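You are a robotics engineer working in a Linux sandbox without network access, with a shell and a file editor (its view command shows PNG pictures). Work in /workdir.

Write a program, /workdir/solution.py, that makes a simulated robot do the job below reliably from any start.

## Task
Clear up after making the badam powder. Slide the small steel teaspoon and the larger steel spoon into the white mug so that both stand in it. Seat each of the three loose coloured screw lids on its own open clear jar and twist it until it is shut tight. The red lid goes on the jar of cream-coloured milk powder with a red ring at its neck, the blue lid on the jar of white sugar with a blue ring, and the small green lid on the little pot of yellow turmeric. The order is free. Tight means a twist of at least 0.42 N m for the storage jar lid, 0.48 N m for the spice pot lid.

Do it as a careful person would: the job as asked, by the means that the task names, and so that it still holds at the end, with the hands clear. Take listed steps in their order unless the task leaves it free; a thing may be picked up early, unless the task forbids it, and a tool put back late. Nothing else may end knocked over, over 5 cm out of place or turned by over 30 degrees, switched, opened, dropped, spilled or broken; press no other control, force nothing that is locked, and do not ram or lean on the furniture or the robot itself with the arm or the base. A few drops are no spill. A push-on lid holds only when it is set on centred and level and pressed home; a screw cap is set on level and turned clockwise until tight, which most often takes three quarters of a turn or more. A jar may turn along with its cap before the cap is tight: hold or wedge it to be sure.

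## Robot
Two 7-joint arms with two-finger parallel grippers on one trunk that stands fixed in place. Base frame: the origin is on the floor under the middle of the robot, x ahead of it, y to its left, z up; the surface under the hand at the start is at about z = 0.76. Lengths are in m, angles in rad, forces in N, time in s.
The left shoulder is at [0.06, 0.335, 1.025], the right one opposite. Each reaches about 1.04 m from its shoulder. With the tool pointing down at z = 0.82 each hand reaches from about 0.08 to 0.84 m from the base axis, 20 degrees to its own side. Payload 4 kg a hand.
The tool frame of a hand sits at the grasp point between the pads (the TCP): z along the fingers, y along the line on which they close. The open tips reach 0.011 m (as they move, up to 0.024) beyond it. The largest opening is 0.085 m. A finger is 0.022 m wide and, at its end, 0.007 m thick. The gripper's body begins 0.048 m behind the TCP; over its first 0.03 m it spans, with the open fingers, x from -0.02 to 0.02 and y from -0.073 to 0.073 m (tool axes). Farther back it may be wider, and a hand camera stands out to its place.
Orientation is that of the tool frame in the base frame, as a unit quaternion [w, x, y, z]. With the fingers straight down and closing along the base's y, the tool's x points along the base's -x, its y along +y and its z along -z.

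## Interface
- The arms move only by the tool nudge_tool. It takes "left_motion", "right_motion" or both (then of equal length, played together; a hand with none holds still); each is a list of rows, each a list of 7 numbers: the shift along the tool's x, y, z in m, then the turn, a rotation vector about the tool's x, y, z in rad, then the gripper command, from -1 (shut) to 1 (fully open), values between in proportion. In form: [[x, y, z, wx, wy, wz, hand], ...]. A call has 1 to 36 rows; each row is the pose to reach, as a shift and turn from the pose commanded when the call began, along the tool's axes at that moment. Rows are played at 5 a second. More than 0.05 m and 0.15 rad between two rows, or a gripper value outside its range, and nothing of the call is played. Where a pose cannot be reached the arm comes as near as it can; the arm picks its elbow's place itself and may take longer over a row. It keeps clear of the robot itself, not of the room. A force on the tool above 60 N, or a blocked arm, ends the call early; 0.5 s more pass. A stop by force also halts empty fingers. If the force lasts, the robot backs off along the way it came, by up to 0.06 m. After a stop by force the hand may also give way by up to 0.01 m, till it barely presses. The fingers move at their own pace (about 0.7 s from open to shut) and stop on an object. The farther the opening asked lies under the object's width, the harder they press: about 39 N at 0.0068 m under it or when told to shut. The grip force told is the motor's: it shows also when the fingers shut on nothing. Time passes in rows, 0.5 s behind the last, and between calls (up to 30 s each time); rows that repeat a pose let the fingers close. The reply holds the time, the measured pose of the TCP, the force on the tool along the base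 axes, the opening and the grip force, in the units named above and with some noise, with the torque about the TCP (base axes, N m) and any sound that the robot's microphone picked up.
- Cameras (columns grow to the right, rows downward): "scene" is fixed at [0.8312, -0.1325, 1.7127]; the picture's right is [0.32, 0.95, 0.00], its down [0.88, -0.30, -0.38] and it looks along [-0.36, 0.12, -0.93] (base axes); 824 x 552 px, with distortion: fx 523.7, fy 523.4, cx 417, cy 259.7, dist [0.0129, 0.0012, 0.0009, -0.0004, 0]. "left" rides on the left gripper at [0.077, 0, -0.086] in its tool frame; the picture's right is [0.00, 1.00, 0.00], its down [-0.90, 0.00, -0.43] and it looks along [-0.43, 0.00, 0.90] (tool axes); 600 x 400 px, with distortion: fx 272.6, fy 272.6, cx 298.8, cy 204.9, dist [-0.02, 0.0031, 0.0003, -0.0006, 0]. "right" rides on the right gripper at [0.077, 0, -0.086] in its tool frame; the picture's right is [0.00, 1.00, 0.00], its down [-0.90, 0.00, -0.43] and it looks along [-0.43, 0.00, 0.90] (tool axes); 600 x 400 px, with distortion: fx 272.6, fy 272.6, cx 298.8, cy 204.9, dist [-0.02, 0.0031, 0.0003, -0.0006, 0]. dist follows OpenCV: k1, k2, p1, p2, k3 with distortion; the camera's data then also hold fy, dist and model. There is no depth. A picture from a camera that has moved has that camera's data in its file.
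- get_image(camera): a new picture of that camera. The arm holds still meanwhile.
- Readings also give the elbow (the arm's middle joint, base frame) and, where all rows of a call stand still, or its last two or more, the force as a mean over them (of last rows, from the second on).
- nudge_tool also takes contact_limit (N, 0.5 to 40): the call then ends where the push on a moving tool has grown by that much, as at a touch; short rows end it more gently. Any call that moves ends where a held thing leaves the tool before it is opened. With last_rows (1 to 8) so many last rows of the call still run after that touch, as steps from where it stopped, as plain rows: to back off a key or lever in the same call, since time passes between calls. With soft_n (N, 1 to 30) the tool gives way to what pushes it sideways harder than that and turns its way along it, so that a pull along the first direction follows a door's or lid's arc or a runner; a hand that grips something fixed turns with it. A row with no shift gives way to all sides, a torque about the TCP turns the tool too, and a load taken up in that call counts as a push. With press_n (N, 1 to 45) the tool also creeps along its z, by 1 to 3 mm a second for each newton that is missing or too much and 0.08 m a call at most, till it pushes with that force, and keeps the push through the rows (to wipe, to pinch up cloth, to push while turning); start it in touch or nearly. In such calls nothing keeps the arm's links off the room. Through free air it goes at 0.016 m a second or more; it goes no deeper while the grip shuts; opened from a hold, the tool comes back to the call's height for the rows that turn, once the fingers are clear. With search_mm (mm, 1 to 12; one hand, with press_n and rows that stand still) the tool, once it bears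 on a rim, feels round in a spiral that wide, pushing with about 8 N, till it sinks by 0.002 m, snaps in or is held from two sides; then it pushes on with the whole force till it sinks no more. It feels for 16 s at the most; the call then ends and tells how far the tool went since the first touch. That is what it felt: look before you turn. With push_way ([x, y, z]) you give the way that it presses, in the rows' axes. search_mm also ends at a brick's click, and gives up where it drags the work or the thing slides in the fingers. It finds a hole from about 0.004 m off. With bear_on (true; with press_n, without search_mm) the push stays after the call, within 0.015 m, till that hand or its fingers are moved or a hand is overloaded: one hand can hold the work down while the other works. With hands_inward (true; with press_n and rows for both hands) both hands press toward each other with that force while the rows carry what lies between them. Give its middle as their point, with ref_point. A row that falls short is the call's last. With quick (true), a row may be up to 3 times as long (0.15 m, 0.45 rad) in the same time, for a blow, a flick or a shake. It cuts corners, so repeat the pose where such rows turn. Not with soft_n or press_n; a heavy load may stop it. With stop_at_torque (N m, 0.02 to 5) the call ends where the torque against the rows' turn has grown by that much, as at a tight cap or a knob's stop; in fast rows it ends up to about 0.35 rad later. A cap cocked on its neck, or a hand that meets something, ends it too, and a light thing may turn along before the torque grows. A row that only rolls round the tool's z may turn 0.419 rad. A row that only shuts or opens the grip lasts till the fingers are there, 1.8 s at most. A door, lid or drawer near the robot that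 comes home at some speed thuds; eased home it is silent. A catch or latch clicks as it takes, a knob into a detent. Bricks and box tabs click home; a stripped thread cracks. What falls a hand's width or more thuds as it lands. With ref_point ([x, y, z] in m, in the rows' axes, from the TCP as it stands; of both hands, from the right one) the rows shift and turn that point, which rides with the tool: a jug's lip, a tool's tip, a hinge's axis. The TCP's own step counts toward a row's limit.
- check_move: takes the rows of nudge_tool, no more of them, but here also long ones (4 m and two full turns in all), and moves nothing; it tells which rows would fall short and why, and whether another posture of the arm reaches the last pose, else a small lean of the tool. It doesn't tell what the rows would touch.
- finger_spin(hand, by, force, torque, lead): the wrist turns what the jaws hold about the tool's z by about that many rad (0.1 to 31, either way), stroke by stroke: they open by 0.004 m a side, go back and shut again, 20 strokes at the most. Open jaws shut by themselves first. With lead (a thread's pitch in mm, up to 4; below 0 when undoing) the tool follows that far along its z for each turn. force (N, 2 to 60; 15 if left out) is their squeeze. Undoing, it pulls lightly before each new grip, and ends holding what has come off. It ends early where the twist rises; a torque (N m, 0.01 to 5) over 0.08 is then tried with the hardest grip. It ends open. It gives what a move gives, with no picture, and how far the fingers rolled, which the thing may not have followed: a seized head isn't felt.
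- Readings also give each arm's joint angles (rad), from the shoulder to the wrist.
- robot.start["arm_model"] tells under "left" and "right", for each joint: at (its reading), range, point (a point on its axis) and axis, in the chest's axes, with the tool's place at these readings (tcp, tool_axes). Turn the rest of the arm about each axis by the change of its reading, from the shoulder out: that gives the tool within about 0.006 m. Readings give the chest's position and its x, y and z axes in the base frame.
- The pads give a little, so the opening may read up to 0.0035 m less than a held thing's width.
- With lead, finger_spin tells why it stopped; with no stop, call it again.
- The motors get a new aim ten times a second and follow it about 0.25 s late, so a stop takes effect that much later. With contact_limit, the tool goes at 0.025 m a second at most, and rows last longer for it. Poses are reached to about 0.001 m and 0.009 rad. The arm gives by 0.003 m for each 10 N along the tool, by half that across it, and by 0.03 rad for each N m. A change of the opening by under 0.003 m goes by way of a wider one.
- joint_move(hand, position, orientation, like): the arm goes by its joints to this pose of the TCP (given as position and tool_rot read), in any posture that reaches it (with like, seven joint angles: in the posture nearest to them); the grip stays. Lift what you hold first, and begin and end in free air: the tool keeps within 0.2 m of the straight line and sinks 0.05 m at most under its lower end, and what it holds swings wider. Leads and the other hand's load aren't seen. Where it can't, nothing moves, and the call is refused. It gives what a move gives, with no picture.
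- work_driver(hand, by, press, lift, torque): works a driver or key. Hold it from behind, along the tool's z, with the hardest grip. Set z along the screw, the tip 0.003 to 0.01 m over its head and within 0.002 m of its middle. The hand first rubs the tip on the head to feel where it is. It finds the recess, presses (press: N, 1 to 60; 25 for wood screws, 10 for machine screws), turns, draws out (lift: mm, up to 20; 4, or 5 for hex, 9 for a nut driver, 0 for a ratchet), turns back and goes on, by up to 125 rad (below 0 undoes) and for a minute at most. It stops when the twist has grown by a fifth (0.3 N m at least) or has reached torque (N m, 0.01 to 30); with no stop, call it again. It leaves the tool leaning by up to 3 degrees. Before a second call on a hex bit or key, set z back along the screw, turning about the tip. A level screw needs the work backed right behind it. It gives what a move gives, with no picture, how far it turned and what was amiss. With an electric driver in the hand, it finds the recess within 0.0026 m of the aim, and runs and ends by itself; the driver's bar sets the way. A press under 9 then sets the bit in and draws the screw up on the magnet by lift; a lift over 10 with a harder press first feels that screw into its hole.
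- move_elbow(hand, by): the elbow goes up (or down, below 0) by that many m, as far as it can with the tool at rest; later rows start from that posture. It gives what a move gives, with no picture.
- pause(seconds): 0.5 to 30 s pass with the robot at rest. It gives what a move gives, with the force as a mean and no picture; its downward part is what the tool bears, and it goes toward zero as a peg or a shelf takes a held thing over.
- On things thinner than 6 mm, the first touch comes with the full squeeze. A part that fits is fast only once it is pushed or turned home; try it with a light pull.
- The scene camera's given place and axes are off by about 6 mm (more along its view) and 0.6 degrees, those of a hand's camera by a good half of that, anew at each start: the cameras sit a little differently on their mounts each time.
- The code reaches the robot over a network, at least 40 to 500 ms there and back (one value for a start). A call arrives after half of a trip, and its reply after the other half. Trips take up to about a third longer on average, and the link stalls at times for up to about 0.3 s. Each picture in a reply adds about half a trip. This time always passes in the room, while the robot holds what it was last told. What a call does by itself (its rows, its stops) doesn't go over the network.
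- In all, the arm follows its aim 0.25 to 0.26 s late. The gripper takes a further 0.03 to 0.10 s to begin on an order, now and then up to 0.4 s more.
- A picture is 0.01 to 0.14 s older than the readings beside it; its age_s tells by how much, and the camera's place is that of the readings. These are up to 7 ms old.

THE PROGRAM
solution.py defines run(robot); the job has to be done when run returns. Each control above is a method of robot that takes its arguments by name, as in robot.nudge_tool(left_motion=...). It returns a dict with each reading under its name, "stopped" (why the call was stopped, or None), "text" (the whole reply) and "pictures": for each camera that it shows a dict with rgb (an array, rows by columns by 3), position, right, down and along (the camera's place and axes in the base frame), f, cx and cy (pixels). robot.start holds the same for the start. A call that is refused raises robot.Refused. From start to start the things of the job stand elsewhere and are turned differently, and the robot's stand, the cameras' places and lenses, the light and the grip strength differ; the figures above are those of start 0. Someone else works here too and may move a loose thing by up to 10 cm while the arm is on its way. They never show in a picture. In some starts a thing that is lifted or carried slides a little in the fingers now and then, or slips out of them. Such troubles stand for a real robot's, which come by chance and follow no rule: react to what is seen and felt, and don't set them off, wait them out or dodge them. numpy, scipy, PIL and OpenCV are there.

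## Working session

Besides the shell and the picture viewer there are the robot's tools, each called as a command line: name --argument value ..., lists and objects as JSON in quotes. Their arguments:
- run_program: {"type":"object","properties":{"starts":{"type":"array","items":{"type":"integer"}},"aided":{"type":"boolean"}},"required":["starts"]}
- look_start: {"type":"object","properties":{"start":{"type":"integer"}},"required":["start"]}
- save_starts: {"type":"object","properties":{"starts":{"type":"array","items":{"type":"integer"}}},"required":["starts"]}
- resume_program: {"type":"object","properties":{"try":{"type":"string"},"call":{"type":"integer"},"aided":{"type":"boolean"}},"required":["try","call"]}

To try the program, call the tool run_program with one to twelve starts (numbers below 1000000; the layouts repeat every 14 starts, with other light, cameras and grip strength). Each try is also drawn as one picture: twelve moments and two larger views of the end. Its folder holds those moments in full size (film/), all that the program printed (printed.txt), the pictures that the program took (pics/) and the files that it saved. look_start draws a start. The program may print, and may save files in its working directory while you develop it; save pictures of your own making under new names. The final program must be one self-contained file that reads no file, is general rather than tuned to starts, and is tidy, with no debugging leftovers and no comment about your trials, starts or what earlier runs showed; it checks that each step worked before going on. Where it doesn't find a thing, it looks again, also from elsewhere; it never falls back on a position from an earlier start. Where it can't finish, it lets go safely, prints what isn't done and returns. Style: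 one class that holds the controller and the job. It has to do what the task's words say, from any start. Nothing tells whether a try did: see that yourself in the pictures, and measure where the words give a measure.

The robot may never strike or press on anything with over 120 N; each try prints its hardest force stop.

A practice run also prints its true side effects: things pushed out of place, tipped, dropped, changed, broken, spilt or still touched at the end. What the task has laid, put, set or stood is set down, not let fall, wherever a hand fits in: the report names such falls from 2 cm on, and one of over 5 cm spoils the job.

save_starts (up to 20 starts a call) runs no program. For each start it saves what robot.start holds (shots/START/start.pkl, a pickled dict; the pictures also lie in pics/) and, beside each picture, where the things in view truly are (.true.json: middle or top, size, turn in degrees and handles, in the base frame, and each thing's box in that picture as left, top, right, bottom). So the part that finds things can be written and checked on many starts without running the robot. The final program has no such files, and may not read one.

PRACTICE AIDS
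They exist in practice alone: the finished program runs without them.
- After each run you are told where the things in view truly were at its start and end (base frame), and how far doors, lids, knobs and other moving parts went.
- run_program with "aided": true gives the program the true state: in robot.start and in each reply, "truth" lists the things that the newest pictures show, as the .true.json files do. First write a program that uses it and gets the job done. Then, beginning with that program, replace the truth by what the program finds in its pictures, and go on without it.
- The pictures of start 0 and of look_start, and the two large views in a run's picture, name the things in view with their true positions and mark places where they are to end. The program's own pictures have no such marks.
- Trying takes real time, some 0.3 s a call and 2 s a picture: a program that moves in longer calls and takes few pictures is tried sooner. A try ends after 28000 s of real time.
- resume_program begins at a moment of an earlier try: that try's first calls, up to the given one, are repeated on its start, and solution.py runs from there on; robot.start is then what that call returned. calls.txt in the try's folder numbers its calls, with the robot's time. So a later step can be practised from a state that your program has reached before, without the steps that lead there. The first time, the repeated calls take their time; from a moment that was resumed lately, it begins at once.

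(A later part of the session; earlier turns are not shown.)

```bash
cd /workdir && awk '/=== spoon/{p=1} /=== jar/{p=0} p' runs/026_start126/dbg.txt | grep -v "spot .* \(ring\|top\|jar\|lid\)" | sed 's/ T=\[[^]]*\]//; s/ | mug.*t0//' | cut -c1-215 | awk 'NR<=135'
```

```text
=== spoon teaspoon
[151] picture scene
     spot mug 0.13 err [0.2 0.8] scores [1. 1.]
     shade same 0.0
[152] 356.3 joint l p=[0.5828 0.0344 1.01  ] y=2.04 pi=-0.15 F=[-0.3, -0.6, 0.4] o=0.0852 g=0.1  dq=0.04 | teaspoon [0.587, -0.018, 0.767] y-85.0 t0
[153] 357.8 nudge l p=[0.5834 0.0367 0.9527] y=2.05 pi=-0.15 F=[0.8, -0.6, -0.8] o=0.0852 g=0.1  | teaspoon [0.587, -0.018, 0.767] y-85.0 t0
[154] picture left
     spot teaspoon 0.13 err [ 1. -1.] a1 scores [0.71 0.68]
[155] 360.7 nudge l p=[0.5814 0.0356 0.8932] y=2.04 pi=-0.15 F=[0.0, 0.1, -0.5] o=0.0852 g=0.1  | teaspoon [0.587, -0.018, 0.767] y-85.0 t0
[156] picture left
     spot teaspoon 0.13 err [ 1. -1.] a1 scores [0.67 0.65]
     plan {'cost': np.float64(2.863), 'along': np.float64(0.02), 'lean': np.float64(-0.15), 'askew': np.float64(0.4), 'gap': np.float64(0.012)} left
[157] 363.5 nudge l p=[0.5815 0.0356 0.8934] y=2.04 pi=-0.15 F=[-0.7, 0.0, -0.1] o=0.0381 g=0.1  | teaspoon [0.587, -0.018, 0.767] y-85.0 t0
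[158] 365.6 nudge l p=[0.5794 0.0352 0.804 ] y=2.08 pi=-0.15 F=[0.2, -0.2, -0.5] o=0.0381 g=0.1  | teaspoon [0.587, -0.018, 0.767] y-85.0 t0
[159] 367.2 nudge l p=[0.581  0.0329 0.8037] y=2.08 pi=-0.16 F=[-0.4, 1.3, -0.5] o=0.0381 g=0.1  | teaspoon [0.587, -0.018, 0.767] y-85.0 t0
[160] 369.2 nudge l p=[0.5815 0.0333 0.7841] y=2.08 pi=-0.15 F=[-0.5, -0.2, 0.5] o=0.0381 g=0.3 {'contact_limit': 2} | teaspoon [0.587, -0.018, 0.767] y-85.0 t0 stop
[161] 370.8 nudge l p=[0.5811 0.0324 0.7857] y=2.08 pi=-0.16 F=[-0.8, -0.8, 2.5] o=0.0171 g=1.2  | teaspoon [0.592, -0.018, 0.767] y-81.0 t13
[162] 372.5 nudge l p=[0.582  0.0326 0.7857] y=2.08 pi=-0.16 F=[-0.2, -0.4, 4.3] o=0.0092 g=1.9  | teaspoon [0.61, -0.011, 0.767] y-59.0 t11
[163] 373.8 nudge l p=[0.5819 0.0328 0.7857] y=2.08 pi=-0.15 F=[-0.2, -0.6, 3.6] o=0.0092 g=23.9  | teaspoon [0.61, -0.011, 0.767] y-60.0 t13
[164] 375.4 nudge l p=[0.582  0.0329 0.7857] y=2.08 pi=-0.15 F=[0.2, 0.3, 4.4] o=0.0092 g=34.8  | teaspoon [0.61, -0.011, 0.767] y-60.0 t13
[165] 376.5 nudge l p=[0.5821 0.0329 0.7857] y=2.08 pi=-0.15 F=[-0.7, 0.0, 4.0] o=0.0092 g=34.4  | teaspoon [0.61, -0.011, 0.767] y-60.0 t13
[166] 379.0 nudge l p=[0.5531 0.0503 0.7857] y=2.08 pi=-0.15 F=[1.8, -0.4, 2.5] o=0.0088 g=34.7  | teaspoon [0.581, 0.006, 0.767] y-60.0 t13
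[167] 380.3 nudge l p=[0.5519 0.0499 0.7849] y=2.08 pi=-0.15 F=[-0.3, 1.1, 0.6] o=0.0317 g=0.1  | teaspoon [0.58, 0.006, 0.767] y-60.0 t13
[168] 383.0 nudge l p=[0.5518 0.0487 0.9896] y=2.08 pi=-0.15 F=[-0.4, -0.3, 1.1] o=0.0317 g=0.0  | teaspoon [0.58, 0.006, 0.767] y-60.0 t13
[169] 385.0 joint l p=[0.5507 0.051  1.0096] y=2.08 pi=-0.00 F=[0.0, -1.1, 0.5] o=0.0317 g=0.1  dq=0.05 | teaspoon [0.58, 0.006, 0.767] y-60.0 t13
[170] 386.5 nudge l p=[0.5509 0.051  0.9509] y=2.08 pi=0.00 F=[-0.1, -0.2, -0.9] o=0.0851 g=0.1  | teaspoon [0.58, 0.006, 0.767] y-60.0 t13
[171] picture left
     spot teaspoon 0.13 err [0.4 0. ] a2 scores [0.63 0.6 ]
[172] 389.4 nudge l p=[0.5524 0.0499 0.8927] y=2.08 pi=0.00 F=[0.2, 0.7, 0.0] o=0.0851 g=0.1  | teaspoon [0.58, 0.006, 0.767] y-60.0 t13
[173] picture left
     spot teaspoon 0.13 err [0.4 0. ] a1 scores [0.66 0.6 ]
     plan {'cost': np.float64(0.088), 'along': np.float64(0.02), 'lean': np.float64(0.0), 'askew': np.float64(0.0), 'gap': np.float64(0.036)} left
[174] 392.1 nudge l p=[0.5525 0.0499 0.8929] y=2.08 pi=0.00 F=[-0.6, 0.0, 0.1] o=0.032 g=0.1  | teaspoon [0.58, 0.006, 0.767] y-60.0 t13
[175] 394.2 nudge l p=[0.5536 0.0496 0.8038] y=2.11 pi=0.00 F=[-0.1, -0.5, 0.9] o=0.032 g=0.1  | teaspoon [0.58, 0.006, 0.767] y-60.0 t13
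[176] 395.7 nudge l p=[0.5552 0.0489 0.8029] y=2.11 pi=0.00 F=[-0.6, 0.2, 0.3] o=0.032 g=0.0  | teaspoon [0.58, 0.006, 0.767] y-60.0 t13
[177] 397.7 nudge l p=[0.555  0.0506 0.7834] y=2.11 pi=0.00 F=[-2.0, 0.5, 0.7] o=0.032 g=0.3 {'contact_limit': 2} | teaspoon [0.58, 0.006, 0.767] y-60.0 t13 stop
[178] 398.8 nudge l p=[0.5558 0.0494 0.7842] y=2.11 pi=-0.00 F=[0.3, -0.8, 1.2] o=0.017 g=0.2  | teaspoon [0.58, 0.006, 0.767] y-60.0 t13
[179] 400.1 nudge l p=[0.5563 0.0498 0.7842] y=2.11 pi=0.00 F=[0.5, 0.6, 2.6] o=0.0116 g=0.0  | teaspoon [0.58, 0.007, 0.767] y-61.0 t13
[180] 401.4 nudge l p=[0.5556 0.0493 0.7844] y=2.11 pi=-0.00 F=[0.5, 0.0, 3.1] o=0.0086 g=9.1  | teaspoon [0.581, 0.007, 0.767] y-61.0 t15
[181] 402.7 nudge l p=[0.5562 0.0492 0.7861] y=2.11 pi=-0.00 F=[-0.3, 1.0, 5.1] o=0.0037 g=18.5  | teaspoon [0.583, 0.008, 0.77] y-63.0 t86
[182] 408.6 nudge l p=[0.5562 0.0491 0.7861] y=2.11 pi=0.00 F=[-0.6, -0.1, 5.8] o=0.0037 g=18.5  | teaspoon [0.583, 0.007, 0.77] y-63.0 t86
[183] 409.7 nudge l p=[0.5562 0.0491 0.7861] y=2.11 pi=0.00 F=[-0.5, 0.3, 6.0] o=0.0037 g=18.2  | teaspoon [0.583, 0.007, 0.77] y-64.0 t86
[184] 411.6 nudge l p=[0.5559 0.0491 0.786 ] y=2.11 pi=0.00 F=[-0.6, -0.5, -0.5] o=0.0323 g=0.1  | teaspoon [0.571, 0.001, 0.767] y-69.0 t13
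[185] 414.3 nudge l p=[0.5555 0.049  0.9885] y=2.11 pi=0.00 F=[-0.3, -0.3, 0.4] o=0.0323 g=0.1  | teaspoon [0.571, 0.001, 0.767] y-69.0 t13
[186] 415.9 joint l p=[0.5549 0.0505 1.0096] y=2.10 pi=0.00 F=[-0.3, -0.2, 0.7] o=0.0323 g=0.1  dq=0.04 | teaspoon [0.571, 0.001, 0.767] y-69.0 t13
[187] 417.4 nudge l p=[0.5541 0.0493 0.9509] y=2.10 pi=-0.01 F=[1.3, -1.1, -0.3] o=0.0849 g=0.1  | teaspoon [0.571, 0.001, 0.767] y-69.0 t13
[188] picture left
     spot teaspoon 0.13 err [ 1.5 -0.4] a0 scores [0.42 0.62 0.4  0.68]
[189] 420.4 nudge l p=[0.5548 0.0502 0.9935] y=2.10 pi=-0.01 F=[0.1, 0.0, -0.6] o=0.0849 g=0.0  | teaspoon [0.571, 0.001, 0.767] y-69.0 t13
[190] 421.6 nudge l p=[0.5549 0.0501 0.993 ] y=2.10 pi=-0.01 F=[0.3, -0.2, -0.6] o=0.0849 g=0.1  | teaspoon [0.571, 0.001, 0.767] y-69.0 t13
[191] 423.3 joint l p=[0.5547 0.0477 1.0099] y=1.93 pi=0.00 F=[0.1, -0.2, -0.1] o=0.0849 g=0.1  dq=0.02 | teaspoon [0.571, 0.001, 0.767] y-69.0 t13
[192] 424.8 nudge l p=[0.554  0.0467 0.9504] y=1.94 pi=0.00 F=[-0.2, -0.2, 0.3] o=0.0849 g=0.0  | teaspoon [0.571, 0.001, 0.767] y-69.0 t13
[193] picture left
     spot teaspoon 0.13 err [ 0.5 -0.4] a1 scores [0.67 0.58]
[194] 427.7 nudge l p=[0.5542 0.0466 0.8914] y=1.94 pi=0.00 F=[0.8, -0.7, 0.0] o=0.0849 g=0.1  | teaspoon [0.571, 0.001, 0.767] y-69.0 t13
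[195] picture left
     spot teaspoon 0.13 err [ 1.5 -1.4] a0 scores [0.64 0.59]
     plan {'cost': np.float64(0.088), 'along': np.float64(0.02), 'lean': np.float64(0.0), 'askew': np.float64(0.0), 'gap': np.float64(0.024)} left
[196] 430.5 nudge l p=[0.5542 0.0466 0.8915] y=1.94 pi=0.00 F=[-0.9, 0.8, -1.0] o=0.0325 g=0.1  | teaspoon [0.571, 0.001, 0.767] y-69.0 t13
[197] 432.6 nudge l p=[0.5541 0.0453 0.8036] y=1.94 pi=0.00 F=[0.4, -0.6, 0.3] o=0.0325 g=0.1  | teaspoon [0.571, 0.001, 0.767] y-69.0 t13
[198] 434.7 nudge l p=[0.5538 0.046  0.7832] y=1.94 pi=0.00 F=[-0.7, -0.6, 0.8] o=0.0325 g=0.1 {'contact_limit': 2} | teaspoon [0.571, 0.001, 0.767] y-69.0 t13 stop
[199] 435.9 nudge l p=[0.555  0.0449 0.7842] y=1.94 pi=-0.00 F=[0.4, -0.9, 3.1] o=0.0172 g=0.1  | teaspoon [0.571, 0.001, 0.767] y-69.0 t13
[200] 437.8 nudge l p=[0.5552 0.0451 0.7843] y=1.94 pi=-0.00 F=[0.5, -0.6, 2.5] o=0.0115 g=0.0  | teaspoon [0.572, 0.001, 0.767] y-70.0 t13
[201] 439.4 nudge l p=[0.5552 0.0453 0.7842] y=1.94 pi=0.00 F=[-0.8, -0.3, 4.7] o=0.0113 g=2.4  | teaspoon [0.571, 0.001, 0.767] y-70.0 t13
[202] 440.7 nudge l p=[0.5545 0.045  0.7846] y=1.94 pi=0.00 F=[-1.9, -0.5, 4.3] o=0.0089 g=29.6  | teaspoon [0.571, 0.001, 0.768] y-71.0 t17
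[203] 441.8 nudge l p=[0.5547 0.045  0.7846] y=1.94 pi=0.00 F=[-1.4, -0.6, 4.3] o=0.0089 g=28.9  | teaspoon [0.571, 0.001, 0.769] y-71.0 t17
[204] 443.3 nudge l p=[0.5547 0.0459 0.7967] y=1.93 pi=-0.01 F=[-0.1, -0.4, 0.0] o=0.0032 g=17.0  | teaspoon [0.571, 0.002, 0.781] y-76.0 t86 in[-47.  -0.  16.]
PRINT Setback: the teaspoon has turned in the fingers or left them.
[205] 446.4 nudge l p=[0.5533 0.047  1.0096] y=1.93 pi=-0.01 F=[0.4, -0.1, -0.4] o=0.0032 g=17.6  | teaspoon [0.57, 0.003, 0.994] y-76.0 t86 in[-47.  -0.  16.]
[206] 447.5 nudge l p=[0.5532 0.0469 1.0091] y=1.93 pi=-0.00 F=[-0.1, -0.1, 0.1] o=0.0032 g=17.0  | teaspoon [0.57, 0.003, 0.994] y-76.0 t86 in[-47.   0.  15.]
[207] 457.7 nudge l p=[0.5552 0.0459 0.7852] y=1.93 pi=-0.00 F=[-0.8, -0.6, 0.9] o=0.0032 g=16.1 {'contact_limit': 4} | teaspoon [0.571, 0.003, 0.77] y-76.0 t86 in[-46.  -0.  15.] stop
[208] 459.3 nudge l p=[0.5554 0.046  0.7851] y=1.93 pi=-0.01 F=[-0.6, -1.0, 0.2] o=0.0226 g=0.0  | teaspoon [0.556, -0.001, 0.767] y-83.0 t18
[209] 460.9 nudge l p=[0.5555 0.0466 0.8243] y=1.93 pi=-0.00 F=[-0.1, -0.6, 0.1] o=0.0226 g=0.1  | teaspoon [0.556, -0.001, 0.767] y-83.0 t18
[210] 463.0 nudge l p=[0.5551 0.0488 0.9899] y=1.93 pi=-0.00 F=[-0.1, 0.7, -1.0] o=0.0226 g=0.1  | teaspoon [0.556, -0.001, 0.767] y-83.0 t18
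[211] 473.1 joint l p=[0.3094 0.4529 1.0602] y=0.00 pi=0.25 F=[0.9, -0.2, -0.2] o=0.0226 g=0.2  dq=0.02 | teaspoon [0.556, -0.001, 0.767] y-83.0 t18
[212] picture scene
     spot mug 0.13 err [0.2 0.8] scores [1. 1.]
     spot teaspoon 0.45 err [-0. -0.] a-1 scores [0.44 0.23 0.49]
     spot spoon 0.13 err [1.5 0.5] a-0 scores [0.63 0.64]
=== spoon spoon
[213] picture scene
     spot mug 0.13 err [0.2 0.8] scores [1. 1.]
     shade same 1.0
[214] 483.9 joint l p=[0.5349 0.1269 1.0098] y=0.21 pi=0.00 F=[-0.3, 0.2, -0.1] o=0.0226 g=0.1  dq=0.03 | spoon [0.484, 0.117, 0.769] y-168.0 t0
[215] 485.4 nudge l p=[0.5331 0.1276 0.9507] y=0.22 pi=-0.00 F=[0.5, -0.3, 0.0] o=0.0851 g=0.0  | spoon [0.484, 0.117, 0.769] y-168.0 t0
[216] picture left
     spot spoon 0.13 err [-0.5 -0.5] a1 scores [0.74 0.67]
[217] 488.5 nudge l p=[0.5322 0.1276 0.8914] y=0.22 pi=-0.00 F=[-0.4, 0.2, 0.3] o=0.0851 g=0.1  | spoon [0.484, 0.117, 0.769] y-168.0 t0
[218] picture left
     spot spoon 0.13 err [-2. -1.] a1 scores [0.71 0.65]
     plan {'cost': np.float64(0.0), 'along': np.float64(0.045), 'lean': np.float64(0.0), 'askew': np.float64(0.0), 'gap': np.float64(0.02)} left
[219] 491.5 nudge l p=[0.5323 0.1276 0.8916] y=0.22 pi=-0.00 F=[-0.5, 0.3, 0.5] o=0.0315 g=0.0  | spoon [0.484, 0.117, 0.769] y-168.0 t0
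[220] 493.6 nudge l p=[0.5314 0.1279 0.803 ] y=0.22 pi=-0.00 F=[0.3, -0.2, 0.3] o=0.0315 g=0.1  | spoon [0.484, 0.117, 0.769] y-168.0 t0
[221] 495.6 nudge l p=[0.5311 0.1271 0.7834] y=0.22 pi=-0.00 F=[-1.2, 0.2, 1.0] o=0.0315 g=0.4 {'contact_limit': 2} | spoon [0.484, 0.117, 0.769] y-168.0 t0 stop
[222] 497.2 nudge l p=[0.5305 0.1266 0.7842] y=0.22 pi=-0.00 F=[-0.7, 0.0, 2.4] o=0.0196 g=0.2  | spoon [0.484, 0.117, 0.769] y-168.0 t0
[223] 499.1 nudge l p=[0.5304 0.1263 0.7843] y=0.23 pi=-0.00 F=[0.8, -1.1, 2.5] o=0.0142 g=0.0  | spoon [0.484, 0.116, 0.769] y-168.0 t0
[224] 501.2 nudge l p=[0.5298 0.1275 0.7843] y=0.23 pi=-0.00 F=[-0.8, -1.1, 1.5] o=0.0115 g=5.5  | spoon [0.484, 0.118, 0.769] y-168.0 t2 STOP stopped in row 1 (left hand): the held thing left the tool; the commande
PRINT Setback: the left hand stopped short: stopped in row 1 (left hand): the held thing left the tool; the commanded pose is now the measured one.
[225] 502.3 nudge l p=[0.5303 0.1279 0.784 ] y=0.23 pi=-0.00 F=[0.4, -0.2, -0.4] o=0.0319 g=0.0  | spoon [0.484, 0.118, 0.769] y-168.0 t4
[226] 503.8 nudge l p=[0.53   0.1297 0.8434] y=0.23 pi=-0.00 F=[-0.2, 0.3, -0.3] o=0.0319 g=0.0  | spoon [0.484, 0.118, 0.769] y-168.0 t4
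[227] 505.6 nudge l p=[0.5301 0.1261 0.9909] y=0.23 pi=0.00 F=[0.1, -0.4, -0.6] o=0.0319 g=0.1  | spoon [0.484, 0.118, 0.769] y-168.0 t4
[228] 510.6 joint l p=[0.3091 0.453  1.06  ] y=0.01 pi=0.25 F=[0.3, 0.5, -0.1] o=0.0319 g=0.1  dq=0.02 | spoon [0.484, 0.118, 0.769] y-168.0 t4
[229] picture scene
     spot mug 0.13 err [0.2 0.8] scores [1. 1.]
     spot teaspoon 0.13 err [-0. -0.] a-1 scores [0.5  0.43]
     spot spoon 0.13 err [1.5 1.5] a-0 scores [0.63 0.59]
=== spoon teaspoon
[294] picture scene
     spot mug 0.13 err [0.2 0.8] scores [1. 1.]
     shade same 1.0
[295] 662.9 joint l p=[0.5511 0.0488 1.0099] y=1.67 pi=-0.00 F=[-0.8, 0.7, 0.2] o=0.0686 g=0.0  dq=0.02 | teaspoon [0.556, -0.001, 0.767] y-83.0 t18
[296] 664.4 nudge l p=[0.5494 0.0482 0.9513] y=1.68 pi=0.00 F=[-0.4, 0.2, -0.3] o=0.085 g=0.0  | teaspoon [0.556, -0.001, 0.767] y-83.0 t18
[297] picture left
     spot teaspoon 0.13 err [ 1. -1.] a-1 scores [0.66 0.63]
[298] 667.7 nudge l p=[0.55   0.0494 0.8935] y=1.68 pi=0.00 F=[0.6, 0.0, 0.4] o=0.085 g=0.0  | teaspoon [0.556, -0.001, 0.767] y-83.0 t18
[299] picture left
     spot teaspoon 0.13 err [-0. -1.] a-0 scores [0.6  0.59]
     plan {'cost': np.float64(0.261), 'along': np.float64(0.02), 'lean': np.float64(0.0), 'askew': np.float64(0.0), 'gap': np.float64(0.017)} left
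[300] 670.4 nudge l p=[0.5501 0.0493 0.8938] y=1.68 pi=0.00 F=[0.5, 0.5, -1.3] o=0.032 g=0.1  | teaspoon [0.556, -0.001, 0.767] y-83.0 t18
[301] 672.5 nudge l p=[0.5483 0.048  0.8038] y=1.70 pi=0.00 F=[-0.1, -0.7, -0.2] o=0.032 g=0.2  | teaspoon [0.556, -0.001, 0.767] y-83.0 t18
[302] 674.0 nudge l p=[0.5506 0.0476 0.8022] y=1.69 pi=-0.00 F=[-0.6, -0.5, 0.6] o=0.032 g=0.2  | teaspoon [0.556, -0.001, 0.767] y-83.0 t18
[303] 676.1 nudge l p=[0.5505 0.0478 0.7833] y=1.69 pi=-0.00 F=[0.0, 0.6, 1.8] o=0.032 g=0.0 {'contact_limit': 2} | teaspoon [0.556, -0.001, 0.767] y-83.0 t18 stop
[304] 677.8 nudge l p=[0.5506 0.0474 0.7841] y=1.69 pi=-0.00 F=[-1.6, 0.0, 1.8] o=0.0171 g=0.3  | teaspoon [0.556, -0.001, 0.767] y-83.0 t18
[305] 679.0 nudge l p=[0.5505 0.0471 0.7842] y=1.69 pi=-0.00 F=[-1.1, -0.4, 3.5] o=0.0122 g=0.3  | teaspoon [0.556, -0.001, 0.767] y-83.0 t18
[306] 680.8 nudge l p=[0.55   0.0468 0.7842] y=1.69 pi=-0.00 F=[-1.5, 1.0, 4.0] o=0.0093 g=5.0  | teaspoon [0.555, -0.001, 0.767] y-82.0 t18
[307] 682.5 nudge l p=[0.5504 0.0468 0.7842] y=1.69 pi=-0.00 F=[-2.1, -0.1, 6.0] o=0.0093 g=33.4  | teaspoon [0.556, -0.001, 0.767] y-82.0 t19
[308] 683.5 nudge l p=[0.5506 0.0469 0.7844] y=1.69 pi=-0.00 F=[-1.3, -0.1, 4.9] o=0.0093 g=33.2  | teaspoon [0.556, -0.001, 0.767] y-82.0 t19
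[309] 685.1 nudge l p=[0.5506 0.0476 0.7962] y=1.69 pi=-0.00 F=[0.3, 0.1, -0.4] o=0.0026 g=18.7  | teaspoon [0.558, 0.0, 0.777] y-74.0 t90 in[-48.   2.  19.]
PRINT Setback: the teaspoon has turned in the fingers or left them.
[310] 687.7 nudge l p=[0.5518 0.0478 0.94  ] y=1.69 pi=-0.00 F=[0.2, -0.1, 1.5] o=0.0003 g=0.0  | teaspoon [0.584, -0.037, 0.767] y-57.0 t5 in[-88.  21. 173.] STOP stopped in row 9 (left hand): the held thing left t
[311] 689.2 nudge l p=[0.5498 0.0476 1.009 ] y=1.69 pi=-0.00 F=[-0.8, 0.2, 0.6] o=0.0003 g=0.0  | teaspoon [0.584, -0.037, 0.767] y-57.0 t5 in[-88.  23. 242.]
[312] 690.5 nudge l p=[0.5501 0.0475 1.0085] y=1.69 pi=0.01 F=[0.4, -0.3, -0.3] o=0.0205 g=0.0  | teaspoon [0.584, -0.037, 0.767] y-57.0 t5
[313] 699.9 joint l p=[0.3091 0.4525 1.06  ] y=0.00 pi=0.25 F=[-0.7, 0.5, -0.4] o=0.0205 g=0.0  dq=0.02 | teaspoon [0.584, -0.037, 0.767] y-57.0 t5
[314] picture scene
     spot mug 0.13 err [0.2 0.8] scores [1. 1.]
```

```bash
cd /workdir && awk '/=== spoon/{p=1} /=== jar/{p=0} p' runs/026_start126/dbg.txt | grep -v "spot .* \(ring\|top\|jar\|lid\)" | sed 's/ T=\[[^]]*\]//; s/ | mug.*t0//; s/ F=\[[^]]*\]//; s/np.float64//g' | cut -c1-175 | awk 'NR>135' | grep -v "picture\|o=0.085\|o=0.084\|spot \(tea\)*spoon\|o=0.03[12]\|shade" | head -150
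```

```text
=== spoon spoon
     spot mug 0.13 err [0.2 0.8] scores [1. 1.]
[316] 710.1 joint l p=[0.5297 0.1268 1.0093] y=0.22 pi=0.00 o=0.0205 g=0.0  dq=0.01 | spoon [0.484, 0.118, 0.769] y-168.0 t4
     plan {'cost': (0.0), 'along': (0.045), 'lean': (0.0), 'askew': (0.0), 'gap': (0.022)} left
[325] 724.5 nudge l p=[0.5309 0.1276 0.7842] y=0.23 pi=0.00 o=0.0195 g=0.4  | spoon [0.484, 0.118, 0.769] y-168.0 t4
[326] 726.4 nudge l p=[0.5304 0.128  0.7841] y=0.23 pi=0.00 o=0.015 g=0.4  | spoon [0.484, 0.118, 0.769] y-168.0 t4
[327] 728.2 nudge l p=[0.5305 0.1277 0.7841] y=0.23 pi=0.00 o=0.0118 g=3.8  | spoon [0.484, 0.118, 0.769] y-168.0 t4
[328] 729.5 nudge l p=[0.5305 0.1276 0.7842] y=0.23 pi=0.00 o=0.0118 g=25.8  | spoon [0.484, 0.118, 0.769] y-168.0 t4
[329] 730.6 nudge l p=[0.5304 0.1277 0.7842] y=0.23 pi=0.00 o=0.0118 g=43.3  | spoon [0.484, 0.118, 0.769] y-168.0 t4
[330] 732.1 nudge l p=[0.53   0.1293 0.7973] y=0.23 pi=0.00 o=0.0118 g=43.9  | spoon [0.483, 0.119, 0.782] y-168.0 t4 in[-48.  -1.  15.]
[331] 734.4 nudge l p=[0.5302 0.1273 0.954 ] y=0.23 pi=0.01 o=0.0 g=31.1  | spoon [0.494, 0.121, 0.769] y-164.0 t0 in[-38.  -3. 185.] STOP stopped in row 8 (left hand): the he
PRINT Setback: the left hand stopped short: stopped in row 8 (left hand): the held thing left the tool; the commanded pose is now the measured one.
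[332] 736.0 nudge l p=[0.5296 0.1274 0.9516] y=0.23 pi=0.01 o=0.0195 g=0.1  | spoon [0.494, 0.121, 0.769] y-164.0 t0
[333] 737.3 nudge l p=[0.5287 0.1279 0.9909] y=0.23 pi=0.00 o=0.0195 g=0.1  | spoon [0.494, 0.121, 0.769] y-164.0 t0
[334] 738.6 nudge l p=[0.5287 0.1278 0.9909] y=0.23 pi=0.00 o=0.0195 g=0.1  | spoon [0.494, 0.121, 0.769] y-164.0 t0
[335] 743.6 joint l p=[0.3089 0.4529 1.0604] y=-0.00 pi=0.25 o=0.0195 g=0.1  dq=0.02 | spoon [0.494, 0.121, 0.769] y-164.0 t0
     spot mug 0.13 err [0.2 0.8] scores [1. 1.]
=== spoon teaspoon
     spot mug 0.13 err [0.2 0.8] scores [1. 1.]
[338] 754.1 joint r p=[0.5596 0.0081 1.0098] y=2.31 pi=0.00 o=0.0689 g=0.0  dq=0.00 | teaspoon [0.584, -0.037, 0.767] y-57.0 t5
     plan {'cost': (1.195), 'along': (0.02), 'lean': (0.0), 'askew': (0.2), 'gap': (0.016)} right
[343] 761.4 nudge r p=[0.5575 0.0072 0.8927] y=2.31 pi=0.00 o=0.0356 g=0.2  | teaspoon [0.584, -0.037, 0.767] y-57.0 t5
[344] 763.5 nudge r p=[0.5562 0.0021 0.8026] y=2.34 pi=0.00 o=0.0356 g=0.0  | teaspoon [0.584, -0.037, 0.767] y-57.0 t5
[345] 765.0 nudge r p=[0.5591 0.0031 0.8023] y=2.34 pi=-0.01 o=0.0356 g=0.1  | teaspoon [0.584, -0.037, 0.767] y-57.0 t5
[346] 767.1 nudge r p=[0.5597 0.0031 0.7832] y=2.34 pi=-0.00 o=0.0356 g=0.1 {'contact_limit': 2} | teaspoon [0.584, -0.037, 0.767] y-57.0 t5 stop
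[347] 768.6 nudge r p=[0.5595 0.0033 0.7842] y=2.34 pi=-0.01 o=0.0165 g=0.0  | teaspoon [0.584, -0.037, 0.767] y-57.0 t5
[348] 769.9 nudge r p=[0.558  0.0018 0.7844] y=2.34 pi=-0.01 o=0.0115 g=0.9  | teaspoon [0.586, -0.036, 0.767] y-53.0 t4
[349] 771.8 nudge r p=[0.5584 0.0019 0.7843] y=2.34 pi=-0.00 o=0.0093 g=0.0  | teaspoon [0.591, -0.032, 0.767] y-46.0 t4
[350] 773.4 nudge r p=[0.5594 0.0028 0.7843] y=2.34 pi=-0.00 o=0.0093 g=29.0  | teaspoon [0.592, -0.031, 0.767] y-46.0 t5
[351] 774.5 nudge r p=[0.5594 0.0028 0.7843] y=2.34 pi=-0.00 o=0.0093 g=28.9  | teaspoon [0.592, -0.031, 0.767] y-46.0 t5
[352] 776.1 nudge r p=[0.5571 0.0031 0.7983] y=2.34 pi=0.00 o=0.0093 g=29.2  | teaspoon [0.59, -0.03, 0.781] y-46.0 t5 in[-47.   0.  17.]
[353] 778.4 nudge r p=[0.5579 0.0039 0.9556] y=2.34 pi=-0.00 o=0.0001 g=35.3  | teaspoon [0.598, -0.088, 0.767] y-17.0 t1 in[-94. -37. 188.] STOP stopped in row 8 (right hand)
PRINT Setback: the right hand stopped short: stopped in row 8 (right hand): the held thing left the tool; the commanded pose is now the measured one.
[354] 780.0 nudge r p=[0.5578 0.0039 0.9526] y=2.34 pi=0.00 o=0.0201 g=0.0  | teaspoon [0.598, -0.088, 0.767] y-17.0 t0
[355] 781.4 nudge r p=[0.5592 0.0034 0.9925] y=2.34 pi=0.00 o=0.0201 g=0.1  | teaspoon [0.598, -0.088, 0.767] y-17.0 t0
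[356] 782.7 nudge r p=[0.5593 0.0035 0.9924] y=2.34 pi=0.00 o=0.0201 g=0.1  | teaspoon [0.598, -0.088, 0.767] y-17.0 t0
[357] 787.0 joint r p=[ 0.3074 -0.4528  1.0598] y=-0.00 pi=0.25 o=0.0201 g=0.0  dq=0.02 | teaspoon [0.598, -0.088, 0.767] y-17.0 t0
     spot mug 0.13 err [0.2 0.8] scores [1. 1.]
=== spoon spoon
     spot mug 0.13 err [0.2 0.8] scores [1. 1.]
[360] 797.7 joint l p=[0.5422 0.1352 1.0097] y=0.07 pi=-0.00 o=0.0195 g=0.0  dq=0.00 | spoon [0.494, 0.121, 0.769] y-164.0 t0
     plan {'cost': (1.057), 'along': (0.045), 'lean': (0.0), 'askew': (-0.2), 'gap': (0.014)} left
[365] 805.4 nudge l p=[0.5445 0.1365 0.893 ] y=0.08 pi=0.00 o=0.0348 g=0.2  | spoon [0.494, 0.121, 0.769] y-164.0 t0
[366] 807.5 nudge l p=[0.5432 0.1339 0.8031] y=0.06 pi=0.00 o=0.0348 g=0.1  | spoon [0.494, 0.121, 0.769] y-164.0 t0
[367] 809.1 nudge l p=[0.5411 0.1327 0.8028] y=0.06 pi=0.00 o=0.0348 g=0.2  | spoon [0.494, 0.121, 0.769] y-164.0 t0
[368] 811.1 nudge l p=[0.5406 0.1324 0.7832] y=0.06 pi=0.00 o=0.0348 g=0.1 {'contact_limit': 2} | spoon [0.494, 0.121, 0.769] y-164.0 t0 stop
[369] 812.2 nudge l p=[0.5411 0.1321 0.7841] y=0.06 pi=0.00 o=0.02 g=0.0  | spoon [0.494, 0.121, 0.769] y-165.0 t0
[370] 813.8 nudge l p=[0.5401 0.1322 0.7841] y=0.06 pi=0.00 o=0.0146 g=0.2  | spoon [0.492, 0.129, 0.769] y-175.0 t17
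[371] 815.3 nudge l p=[0.5401 0.1321 0.7841] y=0.06 pi=0.00 o=0.0115 g=6.7  | spoon [0.492, 0.129, 0.769] y-175.0 t17
[372] 816.6 nudge l p=[0.5401 0.1323 0.7841] y=0.06 pi=0.00 o=0.0111 g=26.9  | spoon [0.492, 0.129, 0.769] y-175.0 t17
[373] 817.6 nudge l p=[0.5401 0.1323 0.7841] y=0.06 pi=0.00 o=0.0111 g=27.9  | spoon [0.492, 0.129, 0.769] y-175.0 t17
[374] 819.1 nudge l p=[0.5393 0.133  0.7968] y=0.06 pi=0.00 o=0.0111 g=27.3  | spoon [0.491, 0.13, 0.781] y-175.0 t17 in[-48.  -0.  16.]
[375] 821.6 nudge l p=[0.5384 0.1333 1.0094] y=0.06 pi=0.00 o=0.0032 g=6.1  | spoon [0.508, 0.129, 0.954] y-162.0 t96 in[-31.   2.  55.]
PRINT Setback: the spoon has turned in the fingers or left them.
[376] 822.8 nudge l p=[0.5384 0.1331 1.0089] y=0.06 pi=0.00 o=0.0032 g=6.2  | spoon [0.508, 0.129, 0.953] y-163.0 t96 in[-31.   2.  56.]
[377] 823.9 nudge l p=[0.5384 0.1331 1.009 ] y=0.06 pi=0.00 o=0.0032 g=5.7  | spoon [0.508, 0.129, 0.953] y-163.0 t96 in[-31.   2.  56.]
[378] 833.8 nudge l p=[0.5398 0.1319 0.7925] y=0.06 pi=0.00 o=0.0027 g=5.9 {'contact_limit': 4} | spoon [0.492, 0.125, 0.775] y-167.0 t90 in[-48.   4.  17.] stop
[379] 835.0 nudge l p=[0.5399 0.132  0.7929] y=0.06 pi=0.00 o=0.0228 g=0.1  | spoon [0.496, 0.112, 0.769] y-160.0 t14
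[380] 836.5 nudge l p=[0.5401 0.1329 0.8345] y=0.06 pi=0.00 o=0.0228 g=0.0  | spoon [0.496, 0.112, 0.769] y-160.0 t14
[381] 838.3 nudge l p=[0.5379 0.1329 0.9895] y=0.06 pi=0.00 o=0.0228 g=0.0  | spoon [0.496, 0.112, 0.769] y-160.0 t14
[382] 842.8 joint l p=[0.3086 0.4528 1.0602] y=0.00 pi=0.25 o=0.0228 g=0.1  dq=0.01 | spoon [0.496, 0.112, 0.769] y-160.0 t14
     spot mug 0.13 err [0.2 0.8] scores [1. 1.]
=== spoon teaspoon
     spot mug 0.13 err [0.2 0.8] scores [1. 1.]
[385] 856.0 joint l p=[ 0.5499 -0.073   1.0097] y=2.83 pi=0.00 o=0.0228 g=0.1  dq=0.03 | teaspoon [0.598, -0.088, 0.767] y-17.0 t0
     plan {'cost': (0.242), 'along': (0.02), 'lean': (0.0), 'askew': (0.0), 'gap': (0.04)} left
[393] 869.7 nudge l p=[ 0.5545 -0.0761  0.7842] y=2.86 pi=0.00 o=0.0171 g=0.2  | teaspoon [0.598, -0.088, 0.767] y-17.0 t0
[394] 871.5 nudge l p=[ 0.5536 -0.0755  0.7841] y=2.86 pi=0.00 o=0.0119 g=0.2  | teaspoon [0.598, -0.089, 0.767] y-16.0 t0
[395] 873.3 nudge l p=[ 0.5531 -0.0758  0.7841] y=2.86 pi=0.00 o=0.0095 g=13.8  | teaspoon [0.598, -0.089, 0.767] y-16.0 t0
[396] 874.6 nudge l p=[ 0.5529 -0.0758  0.784 ] y=2.86 pi=0.00 o=0.0095 g=30.8  | teaspoon [0.598, -0.089, 0.767] y-16.0 t4
[397] 875.7 nudge l p=[ 0.5529 -0.0758  0.784 ] y=2.86 pi=0.00 o=0.0095 g=30.4  | teaspoon [0.598, -0.089, 0.767] y-16.0 t4
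[398] 877.8 nudge l p=[ 0.5537 -0.0759  0.7976] y=2.86 pi=0.00 o=0.0 g=35.5  | teaspoon [0.597, -0.088, 0.767] y-15.0 t5 in[-45.   0.  31.]
PRINT Setback: the teaspoon has turned in the fingers or left them.
[399] 879.1 nudge l p=[ 0.5536 -0.0759  0.7976] y=2.86 pi=0.00 o=0.0202 g=0.1  | teaspoon [0.597, -0.088, 0.767] y-15.0 t5
[400] 880.7 nudge l p=[ 0.5541 -0.0773  0.8383] y=2.86 pi=0.00 o=0.0202 g=0.1  | teaspoon [0.597, -0.088, 0.767] y-15.0 t5
[401] 883.1 nudge l p=[ 0.5541 -0.0779  0.9881] y=2.86 pi=0.00 o=0.0202 g=0.1  | teaspoon [0.597, -0.088, 0.767] y-15.0 t5
[402] 890.0 joint l p=[0.3086 0.4525 1.0597] y=-0.00 pi=0.25 o=0.0202 g=0.2  dq=0.01 | teaspoon [0.597, -0.088, 0.767] y-15.0 t5
     spot mug 0.13 err [0.2 0.8] scores [1. 1.]
=== spoon spoon
     spot mug 0.13 err [0.2 0.8] scores [1. 1.]
[405] 902.3 joint l p=[0.5352 0.1256 1.0106] y=0.35 pi=0.00 o=0.0202 g=0.0  dq=0.03 | spoon [0.496, 0.112, 0.769] y-160.0 t14
     plan {'cost': (1.061), 'along': (0.055), 'lean': (0.0), 'askew': (0.0), 'gap': (0.016)} left
[413] 915.2 nudge l p=[0.5306 0.1255 0.7842] y=0.37 pi=0.00 o=0.0198 g=0.6  | spoon [0.496, 0.112, 0.769] y-160.0 t14
[414] 916.3 nudge l p=[0.5303 0.1259 0.7843] y=0.37 pi=0.00 o=0.015 g=0.1  | spoon [0.496, 0.112, 0.769] y-160.0 t14
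[415] 918.1 nudge l p=[0.5302 0.1266 0.7844] y=0.36 pi=0.00 o=0.0108 g=3.6  | spoon [0.496, 0.113, 0.769] y-160.0 t13
[416] 919.4 nudge l p=[0.5302 0.1267 0.7843] y=0.36 pi=0.00 o=0.0108 g=21.8  | spoon [0.496, 0.113, 0.769] y-160.0 t13
[417] 920.6 nudge l p=[0.5302 0.1267 0.7843] y=0.36 pi=0.00 o=0.0108 g=43.9  | spoon [0.496, 0.113, 0.769] y-160.0 t13
[418] 922.1 nudge l p=[0.5305 0.1254 0.7973] y=0.36 pi=0.00 o=0.0108 g=44.0  | spoon [0.496, 0.112, 0.782] y-160.0 t13 in[-37.   0.  15.]
[419] 924.8 nudge l p=[0.5307 0.1243 1.0106] y=0.36 pi=0.00 o=0.0108 g=44.3  | spoon [0.496, 0.111, 0.995] y-160.0 t13 in[-37.   0.  16.]
[420] 929.1 joint l p=[0.726  0.1209 1.0376] y=-0.31 pi=0.80 o=0.0108 g=43.7  dq=0.01 | spoon [0.712, 0.126, 1.0] y160.0 t48 in[-37.  -1.  15.]
     spot mug 0.13 err NONE scores [0.73 0.76]
PRINT Setback: the mug is not to be seen where it was.
[422] 930.8 nudge l p=[0.7261 0.1209 1.0376] y=-0.31 pi=0.80 o=0.0108 g=43.8  | spoon [0.712, 0.126, 1.0] y160.0 t48 in[-37.  -1.  15.]
[423] 935.0 joint l p=[0.5308 0.1243 1.0112] y=0.36 pi=0.00 o=0.0108 g=44.3  dq=0.02 | spoon [0.496, 0.111, 0.996] y-161.0 t13 in[-37.  -0.  15.]
[424] 936.1 nudge l p=[0.5305 0.1249 1.0097] y=0.36 pi=-0.01 o=0.0108 g=44.1  | spoon [0.496, 0.112, 0.994] y-161.0 t13 in[-37.  -0.  16.]
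[425] 946.3 nudge l p=[0.5298 0.1266 0.7844] y=0.36 pi=-0.01 o=0.0108 g=43.5 {'contact_limit': 4} | spoon [0.495, 0.114, 0.769] y-161.0 t14 in[-37.  -1.  16.] stop
[426] 948.0 nudge l p=[0.5303 0.1259 0.7843] y=0.36 pi=-0.01 o=0.0307 g=0.2  | spoon [0.495, 0.113, 0.769] y-161.0 t14
[427] 949.4 nudge l p=[0.53   0.1259 0.8249] y=0.36 pi=-0.00 o=0.0307 g=0.0  | spoon [0.495, 0.113, 0.769] y-161.0 t14
[428] 952.2 nudge l p=[0.5303 0.1242 0.9889] y=0.36 pi=-0.00 o=0.0307 g=0.1  | spoon [0.495, 0.113, 0.769] y-161.0 t14
[429] 957.6 joint l p=[0.3091 0.4523 1.0596] y=0.00 pi=0.25 o=0.0307 g=0.0  dq=0.00 | spoon [0.495, 0.113, 0.769] y-161.0 t14
     spot mug 0.45 err NONE scores [1.   0.99]
[431] 969.3 joint l p=[0.4499 0.0999 1.0592] y=0.00 pi=0.45 o=0.0307 g=0.1  dq=0.07 | spoon [0.495, 0.113, 0.769] y-161.0 t14
     spot mug 0.25 err NONE scores [0.33]
[433] 973.5 joint l p=[0.4503 0.3203 1.0594] y=0.00 pi=0.45 o=0.0307 g=0.1  dq=0.03 | spoon [0.495, 0.113, 0.769] y-161.0 t14
     spot mug 0.25 err NONE scores [0.32]
[435] 978.1 joint l p=[0.7199 0.3202 1.0603] y=0.00 pi=0.45 o=0.0307 g=0.2  dq=0.00 | spoon [0.495, 0.113, 0.769] y-161.0 t14
     spot mug 0.25 err NONE scores [1.]
[437] 981.1 joint l p=[0.7196 0.0994 1.06  ] y=0.00 pi=0.45 o=0.0307 g=0.1  dq=0.03 | spoon [0.495, 0.113, 0.769] y-161.0 t14
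     spot mug 0.25 err NONE scores [0.99]
[439] 986.1 joint l p=[0.3088 0.4527 1.06  ] y=0.00 pi=0.25 o=0.0307 g=0.1  dq=0.00 | spoon [0.495, 0.113, 0.769] y-161.0 t14
[440] 991.8 joint r p=[ 0.4497 -0.0999  1.0598] y=-0.00 pi=0.45 o=0.0201 g=0.1  dq=0.04 | spoon [0.495, 0.113, 0.769] y-161.0 t14
     spot mug 0.25 err NONE scores [0.36]
[442] 996.0 joint r p=[ 0.4495 -0.3199  1.0601] y=-0.00 pi=0.45 o=0.0201 g=0.0  dq=0.00 | spoon [0.495, 0.113, 0.769] y-161.0 t14
     spot mug 0.25 err NONE scores [0.31]
[444] 999.8 joint r p=[ 0.7199 -0.3202  1.0597] y=-0.00 pi=0.45 o=0.0201 g=0.0  dq=0.02 | spoon [0.495, 0.113, 0.769] y-161.0 t14
     spot mug 0.25 err NONE scores [0.41]
[446] 1002.9 joint r p=[ 0.7197 -0.1003  1.0598] y=-0.00 pi=0.45 o=0.0201 g=0.0  dq=0.02 | spoon [0.495, 0.113, 0.769] y-161.0 t14
     spot mug 0.25 err NONE scores [1.]
[448] 1008.0 joint r p=[ 0.3075 -0.4516  1.0603] y=-0.00 pi=0.25 o=0.0201 g=0.0  dq=0.01 | spoon [0.495, 0.113, 0.769] y-161.0 t14
=== spoon teaspoon
     spot mug 0.13 err NONE scores [1.]
[450] 1015.5 joint l p=[ 0.5499 -0.0732  1.0098] y=2.85 pi=0.00 o=0.0307 g=0.0  dq=0.05 | teaspoon [0.597, -0.088, 0.767] y-15.0 t5
     plan {'cost': (0.188), 'along': (0.02), 'lean': (0.0), 'askew': (0.0), 'gap': (0.04)} left
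[459] 1030.1 nudge l p=[ 0.5505 -0.0753  0.7843] y=2.88 pi=-0.00 o=0.0173 g=1.1  | teaspoon [0.597, -0.088, 0.767] y-15.0 t5
[460] 1031.8 nudge l p=[ 0.5503 -0.0752  0.7843] y=2.88 pi=0.00 o=0.012 g=0.0  | teaspoon [0.597, -0.088, 0.767] y-15.0 t5
[461] 1033.7 nudge l p=[ 0.5497 -0.0769  0.7841] y=2.88 pi=-0.00 o=0.0186 g=0.1  | teaspoon [0.597, -0.089, 0.767] y-15.0 t4
[462] 1035.4 nudge l p=[ 0.5502 -0.0754  0.7843] y=2.88 pi=0.00 o=0.0092 g=30.4  | teaspoon [0.597, -0.088, 0.767] y-15.0 t5
[463] 1036.5 nudge l p=[ 0.5502 -0.0754  0.7843] y=2.88 pi=0.00 o=0.0092 g=30.6  | teaspoon [0.597, -0.088, 0.767] y-15.0 t5
[464] 1038.0 nudge l p=[ 0.5519 -0.0781  0.7983] y=2.88 pi=0.00 o=0.0092 g=30.5  | teaspoon [0.599, -0.091, 0.781] y-15.0 t5 in[-49.  -0.  17.]
[465] 1040.5 nudge l p=[ 0.552  -0.0776  1.0111] y=2.88 pi=-0.00 o=0.0092 g=30.2  | teaspoon [0.599, -0.09, 0.994] y-15.0 t5 in[-49.   0.  17.]
REFUSED joint_move joint_move was refused: it found no way there; nothing moved
[466] 1045.8 joint l p=[ 0.6543 -0.0153  1.1377] y=-1.86 pi=0.13 o=0.0092 g=30.2  dq=0.01 | teaspoon [0.68, 0.025, 1.118] y69.0 t30 in[-49.   0.  17.]
[467] 1050.7 joint l p=[0.7258 0.1202 1.0279] y=-0.32 pi=0.80 o=0.0088 g=28.9  dq=0.00 | teaspoon [0.705, 0.127, 0.981] y163.0 t46 in[-49.   0.  17.]
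     spot mug 0.13 err [ 0.1 -0.8] scores [1. 1.]
[469] 1054.2 nudge l p=[0.9006 0.0596 0.9981] y=-0.31 pi=1.27 o=0.0088 g=28.7  | teaspoon [0.902, 0.059, 0.946] y166.0 t72 in[-49.  -0.  17.]
[470] 1056.0 nudge l p=[0.8993 0.0588 0.9813] y=-0.31 pi=1.27 o=0.0 g=35.4 {'contact_limit': 2} | teaspoon [0.893, 0.077, 0.828] y172.0 t117 in[-150.  -16.   35.] STOP stopped
PRINT Setback: the left hand stopped short: stopped in row 2 (left hand): the held thing left the tool; the commanded pose is now the measured one.
[471] 1057.5 nudge l p=[0.8994 0.0589 0.9813] y=-0.31 pi=1.27 o=0.02 g=0.0  | teaspoon [0.893, 0.077, 0.828] y172.0 t117
[472] 1063.0 joint l p=[0.3087 0.452  1.0603] y=-0.00 pi=0.25 o=0.02 g=0.0  dq=0.01 | teaspoon [0.893, 0.077, 0.828] y172.0 t117
     spot mug 0.13 err [0.2 0.8] scores [0.97 0.98]
[474] 1074.6 joint l p=[0.4497 0.1001 1.0603] y=0.00 pi=0.45 o=0.02 g=0.1  dq=0.06 | teaspoon [0.893, 0.077, 0.828] y172.0 t117
[476] 1080.2 joint l p=[0.4496 0.32   1.0599] y=0.00 pi=0.45 o=0.02 g=0.1  dq=0.02 | teaspoon [0.893, 0.077, 0.828] y172.0 t117
[478] 1085.7 joint l p=[0.3084 0.4529 1.0603] y=0.00 pi=0.25 o=0.02 g=0.1  dq=0.00 | teaspoon [0.893, 0.077, 0.828] y172.0 t117
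=== spoon spoon
     spot mug 0.13 err [0.2 0.8] scores [0.97 0.98]
[480] 1091.9 joint l p=[0.533  0.1258 1.0097] y=0.33 pi=-0.00 o=0.02 g=0.0  dq=0.02 | spoon [0.495, 0.113, 0.769] y-161.0 t14
     plan {'cost': (0.868), 'along': (0.055), 'lean': (0.0), 'askew': (0.0), 'gap': (0.017)} left
[488] 1105.7 nudge l p=[0.5315 0.1269 0.7841] y=0.35 pi=0.00 o=0.0196 g=0.0  | spoon [0.495, 0.113, 0.769] y-161.0 t14
[489] 1107.0 nudge l p=[0.5313 0.1261 0.7844] y=0.35 pi=0.00 o=0.0149 g=0.8  | spoon [0.495, 0.113, 0.769] y-161.0 t14
[490] 1108.8 nudge l p=[0.5313 0.1268 0.7842] y=0.35 pi=0.00 o=0.0108 g=3.0  | spoon [0.495, 0.113, 0.769] y-161.0 t14
```

```bash
cd /workdir && awk '/=== spoon/{p=1} /=== jar/{p=0} p' runs/026_start120/dbg.txt | grep -v "spot .* \(ring\|top\|jar\|lid\)" | sed 's/ T=\[[^]]*\]//; s/ | mug.*t0//; s/np.float64//g' | cut -c1-195 | head -32; cat dev/slides.py | head -40
```

```text
=== spoon teaspoon
[152] picture scene
     spot mug 0.13 err [ 0.1 -0. ] scores [1. 1.]
     shade same 0.0
[153] 301.3 joint l p=[0.4649 0.2205 1.0102] y=0.06 pi=0.00 F=[-0.9, 0.3, 0.2] o=0.0851 g=0.0  dq=0.01 | teaspoon [0.414, 0.218, 0.767] y-175.0 t0
[154] 302.5 nudge l p=[0.4655 0.2198 0.9518] y=0.07 pi=0.00 F=[0.2, -0.4, 0.0] o=0.0851 g=0.0  | teaspoon [0.414, 0.218, 0.767] y-175.0 t0
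[155] picture left
     spot teaspoon 0.13 err [ 0. -0.] a1 scores [0.7  0.65]
[156] 304.5 nudge l p=[0.4641 0.2202 0.8921] y=0.07 pi=0.00 F=[-1.1, -0.3, 0.2] o=0.0851 g=0.0  | teaspoon [0.414, 0.218, 0.767] y-175.0 t0
[157] picture left
     spot teaspoon 0.13 err [-1. -0.] a-0 scores [0.7  0.64]
     plan {'cost': (0.36), 'along': (0.02), 'lean': (0.0), 'askew': (0.0), 'gap': (0.022)} left
[158] 306.4 nudge l p=[0.4642 0.2201 0.8923] y=0.07 pi=0.00 F=[-0.3, -0.7, -0.3] o=0.0314 g=0.0  | teaspoon [0.414, 0.218, 0.767] y-175.0 t0
[159] 308.2 nudge l p=[0.4622 0.2222 0.8028] y=0.09 pi=0.00 F=[-0.2, 0.3, 0.2] o=0.0314 g=0.0  | teaspoon [0.414, 0.218, 0.767] y-175.0 t0
[160] 309.9 nudge l p=[0.462  0.2219 0.7835] y=0.09 pi=0.00 F=[0.9, -1.0, 0.8] o=0.0314 g=0.1 {'contact_limit': 2} | teaspoon [0.414, 0.218, 0.767] y-175.0 t0 stop
[161] 311.2 nudge l p=[0.4627 0.222  0.784 ] y=0.09 pi=0.00 F=[-0.5, 0.4, 5.2] o=0.0164 g=1.7  | teaspoon [0.414, 0.218, 0.767] y-175.0 t0
[162] 312.2 nudge l p=[0.4629 0.222  0.784 ] y=0.09 pi=0.00 F=[-0.3, -0.1, 5.6] o=0.0121 g=1.9  | teaspoon [0.414, 0.218, 0.767] y-175.0 t0
[163] 313.2 nudge l p=[0.4625 0.2221 0.784 ] y=0.09 pi=0.00 F=[0.2, 0.1, 5.6] o=0.0094 g=2.2  | teaspoon [0.414, 0.218, 0.767] y-175.0 t2
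[164] 314.2 nudge l p=[0.4626 0.2221 0.784 ] y=0.09 pi=0.00 F=[-1.1, -0.1, 4.2] o=0.0094 g=16.6  | teaspoon [0.414, 0.218, 0.767] y-175.0 t2
[165] 315.0 nudge l p=[0.4626 0.2221 0.784 ] y=0.09 pi=0.00 F=[-0.4, 0.0, 4.3] o=0.0094 g=16.4  | teaspoon [0.414, 0.218, 0.767] y-175.0 t2
[166] 316.2 nudge l p=[0.4632 0.2222 0.7971] y=0.08 pi=-0.00 F=[0.0, -0.5, -0.3] o=0.0094 g=15.8  | teaspoon [0.414, 0.218, 0.78] y-176.0 t2 in[-49.   0.  17.]
[167] 318.6 nudge l p=[0.4638 0.2207 1.01  ] y=0.08 pi=-0.00 F=[-0.4, -0.5, 0.1] o=0.0094 g=16.4  | teaspoon [0.415, 0.217, 0.993] y-175.0 t2 in[-49.  -0.  17.]
[168] 322.4 joint l p=[0.6785 0.2018 1.0246] y=-0.21 pi=0.78 F=[0.0, -0.1, -0.1] o=0.0 g=20.9  dq=0.03 | teaspoon [0.767, 0.122, 0.767] y-53.0 t18 in[-108.   60.  256.] STOP stopped (left hand): 
PRINT Setback: the left arm stopped on its way: stopped (left hand): the held thing left the tool; the commanded pose is now the measured one.
[169] 323.5 nudge l p=[0.6785 0.2017 1.0246] y=-0.21 pi=0.78 F=[-0.4, -0.5, -0.2] o=0.0201 g=0.1  | teaspoon [0.77, 0.124, 0.767] y-53.0 t13
[170] 326.9 joint l p=[0.31   0.4524 1.0602] y=-0.00 pi=0.25 F=[-0.3, 0.5, 0.6] o=0.0201 g=0.0  dq=0.00 | teaspoon [0.77, 0.124, 0.767] y-53.0 t13
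[171] picture scene
     spot mug 0.13 err [ 0.1 -0. ] scores [1. 1.]
     spot teaspoon 0.45 err [-1.  1.] a2 scores [0.43 0.3  0.48]
     spot spoon 0.13 err [0. 0.] a0 scores [0.69 0.64]
=== spoon spoon
[172] picture scene
import sys, re, glob, numpy as np
for d in sorted(sum([glob.glob(f'/workdir/runs/{r}_start*') for r in sys.argv[1:]], [])):
    prev = None; out = []
    for l in open(d + '/dbg.txt'):
        if l.startswith('==='): prev = None
        m = re.match(r'\[(\d+)\] ([\d.]+) (\w+) \w p=\[([^\]]*)\].*?\| ([a-z ]+) \[([^\]]*)\] y(\S+) t(\S+) in\[([^\]]*)\]', l)
        if not m:
            if l.startswith('[') and 'picture' not in l: prev = None
            continue
        v = np.array(m.group(9).split(), float); t = float(m.group(2))
        if prev is None: t0 = t
        elif np.linalg.norm(v - prev) > 3.5: out.append(f"   [{m.group(1)}] {m.group(5)} +{tp-t0:.0f}..{t-t0:.0f}s z={m.group(4).split()[2]} {prev}->{v} t{m.group(8)}")
        prev = v; tp = t
    moved = [l.strip() for l in open(d + '/dbg.txt') if 'plan {' in l]
    print(d.split('/')[-1], len(moved)); print('\n'.join(out)) if out else None
```

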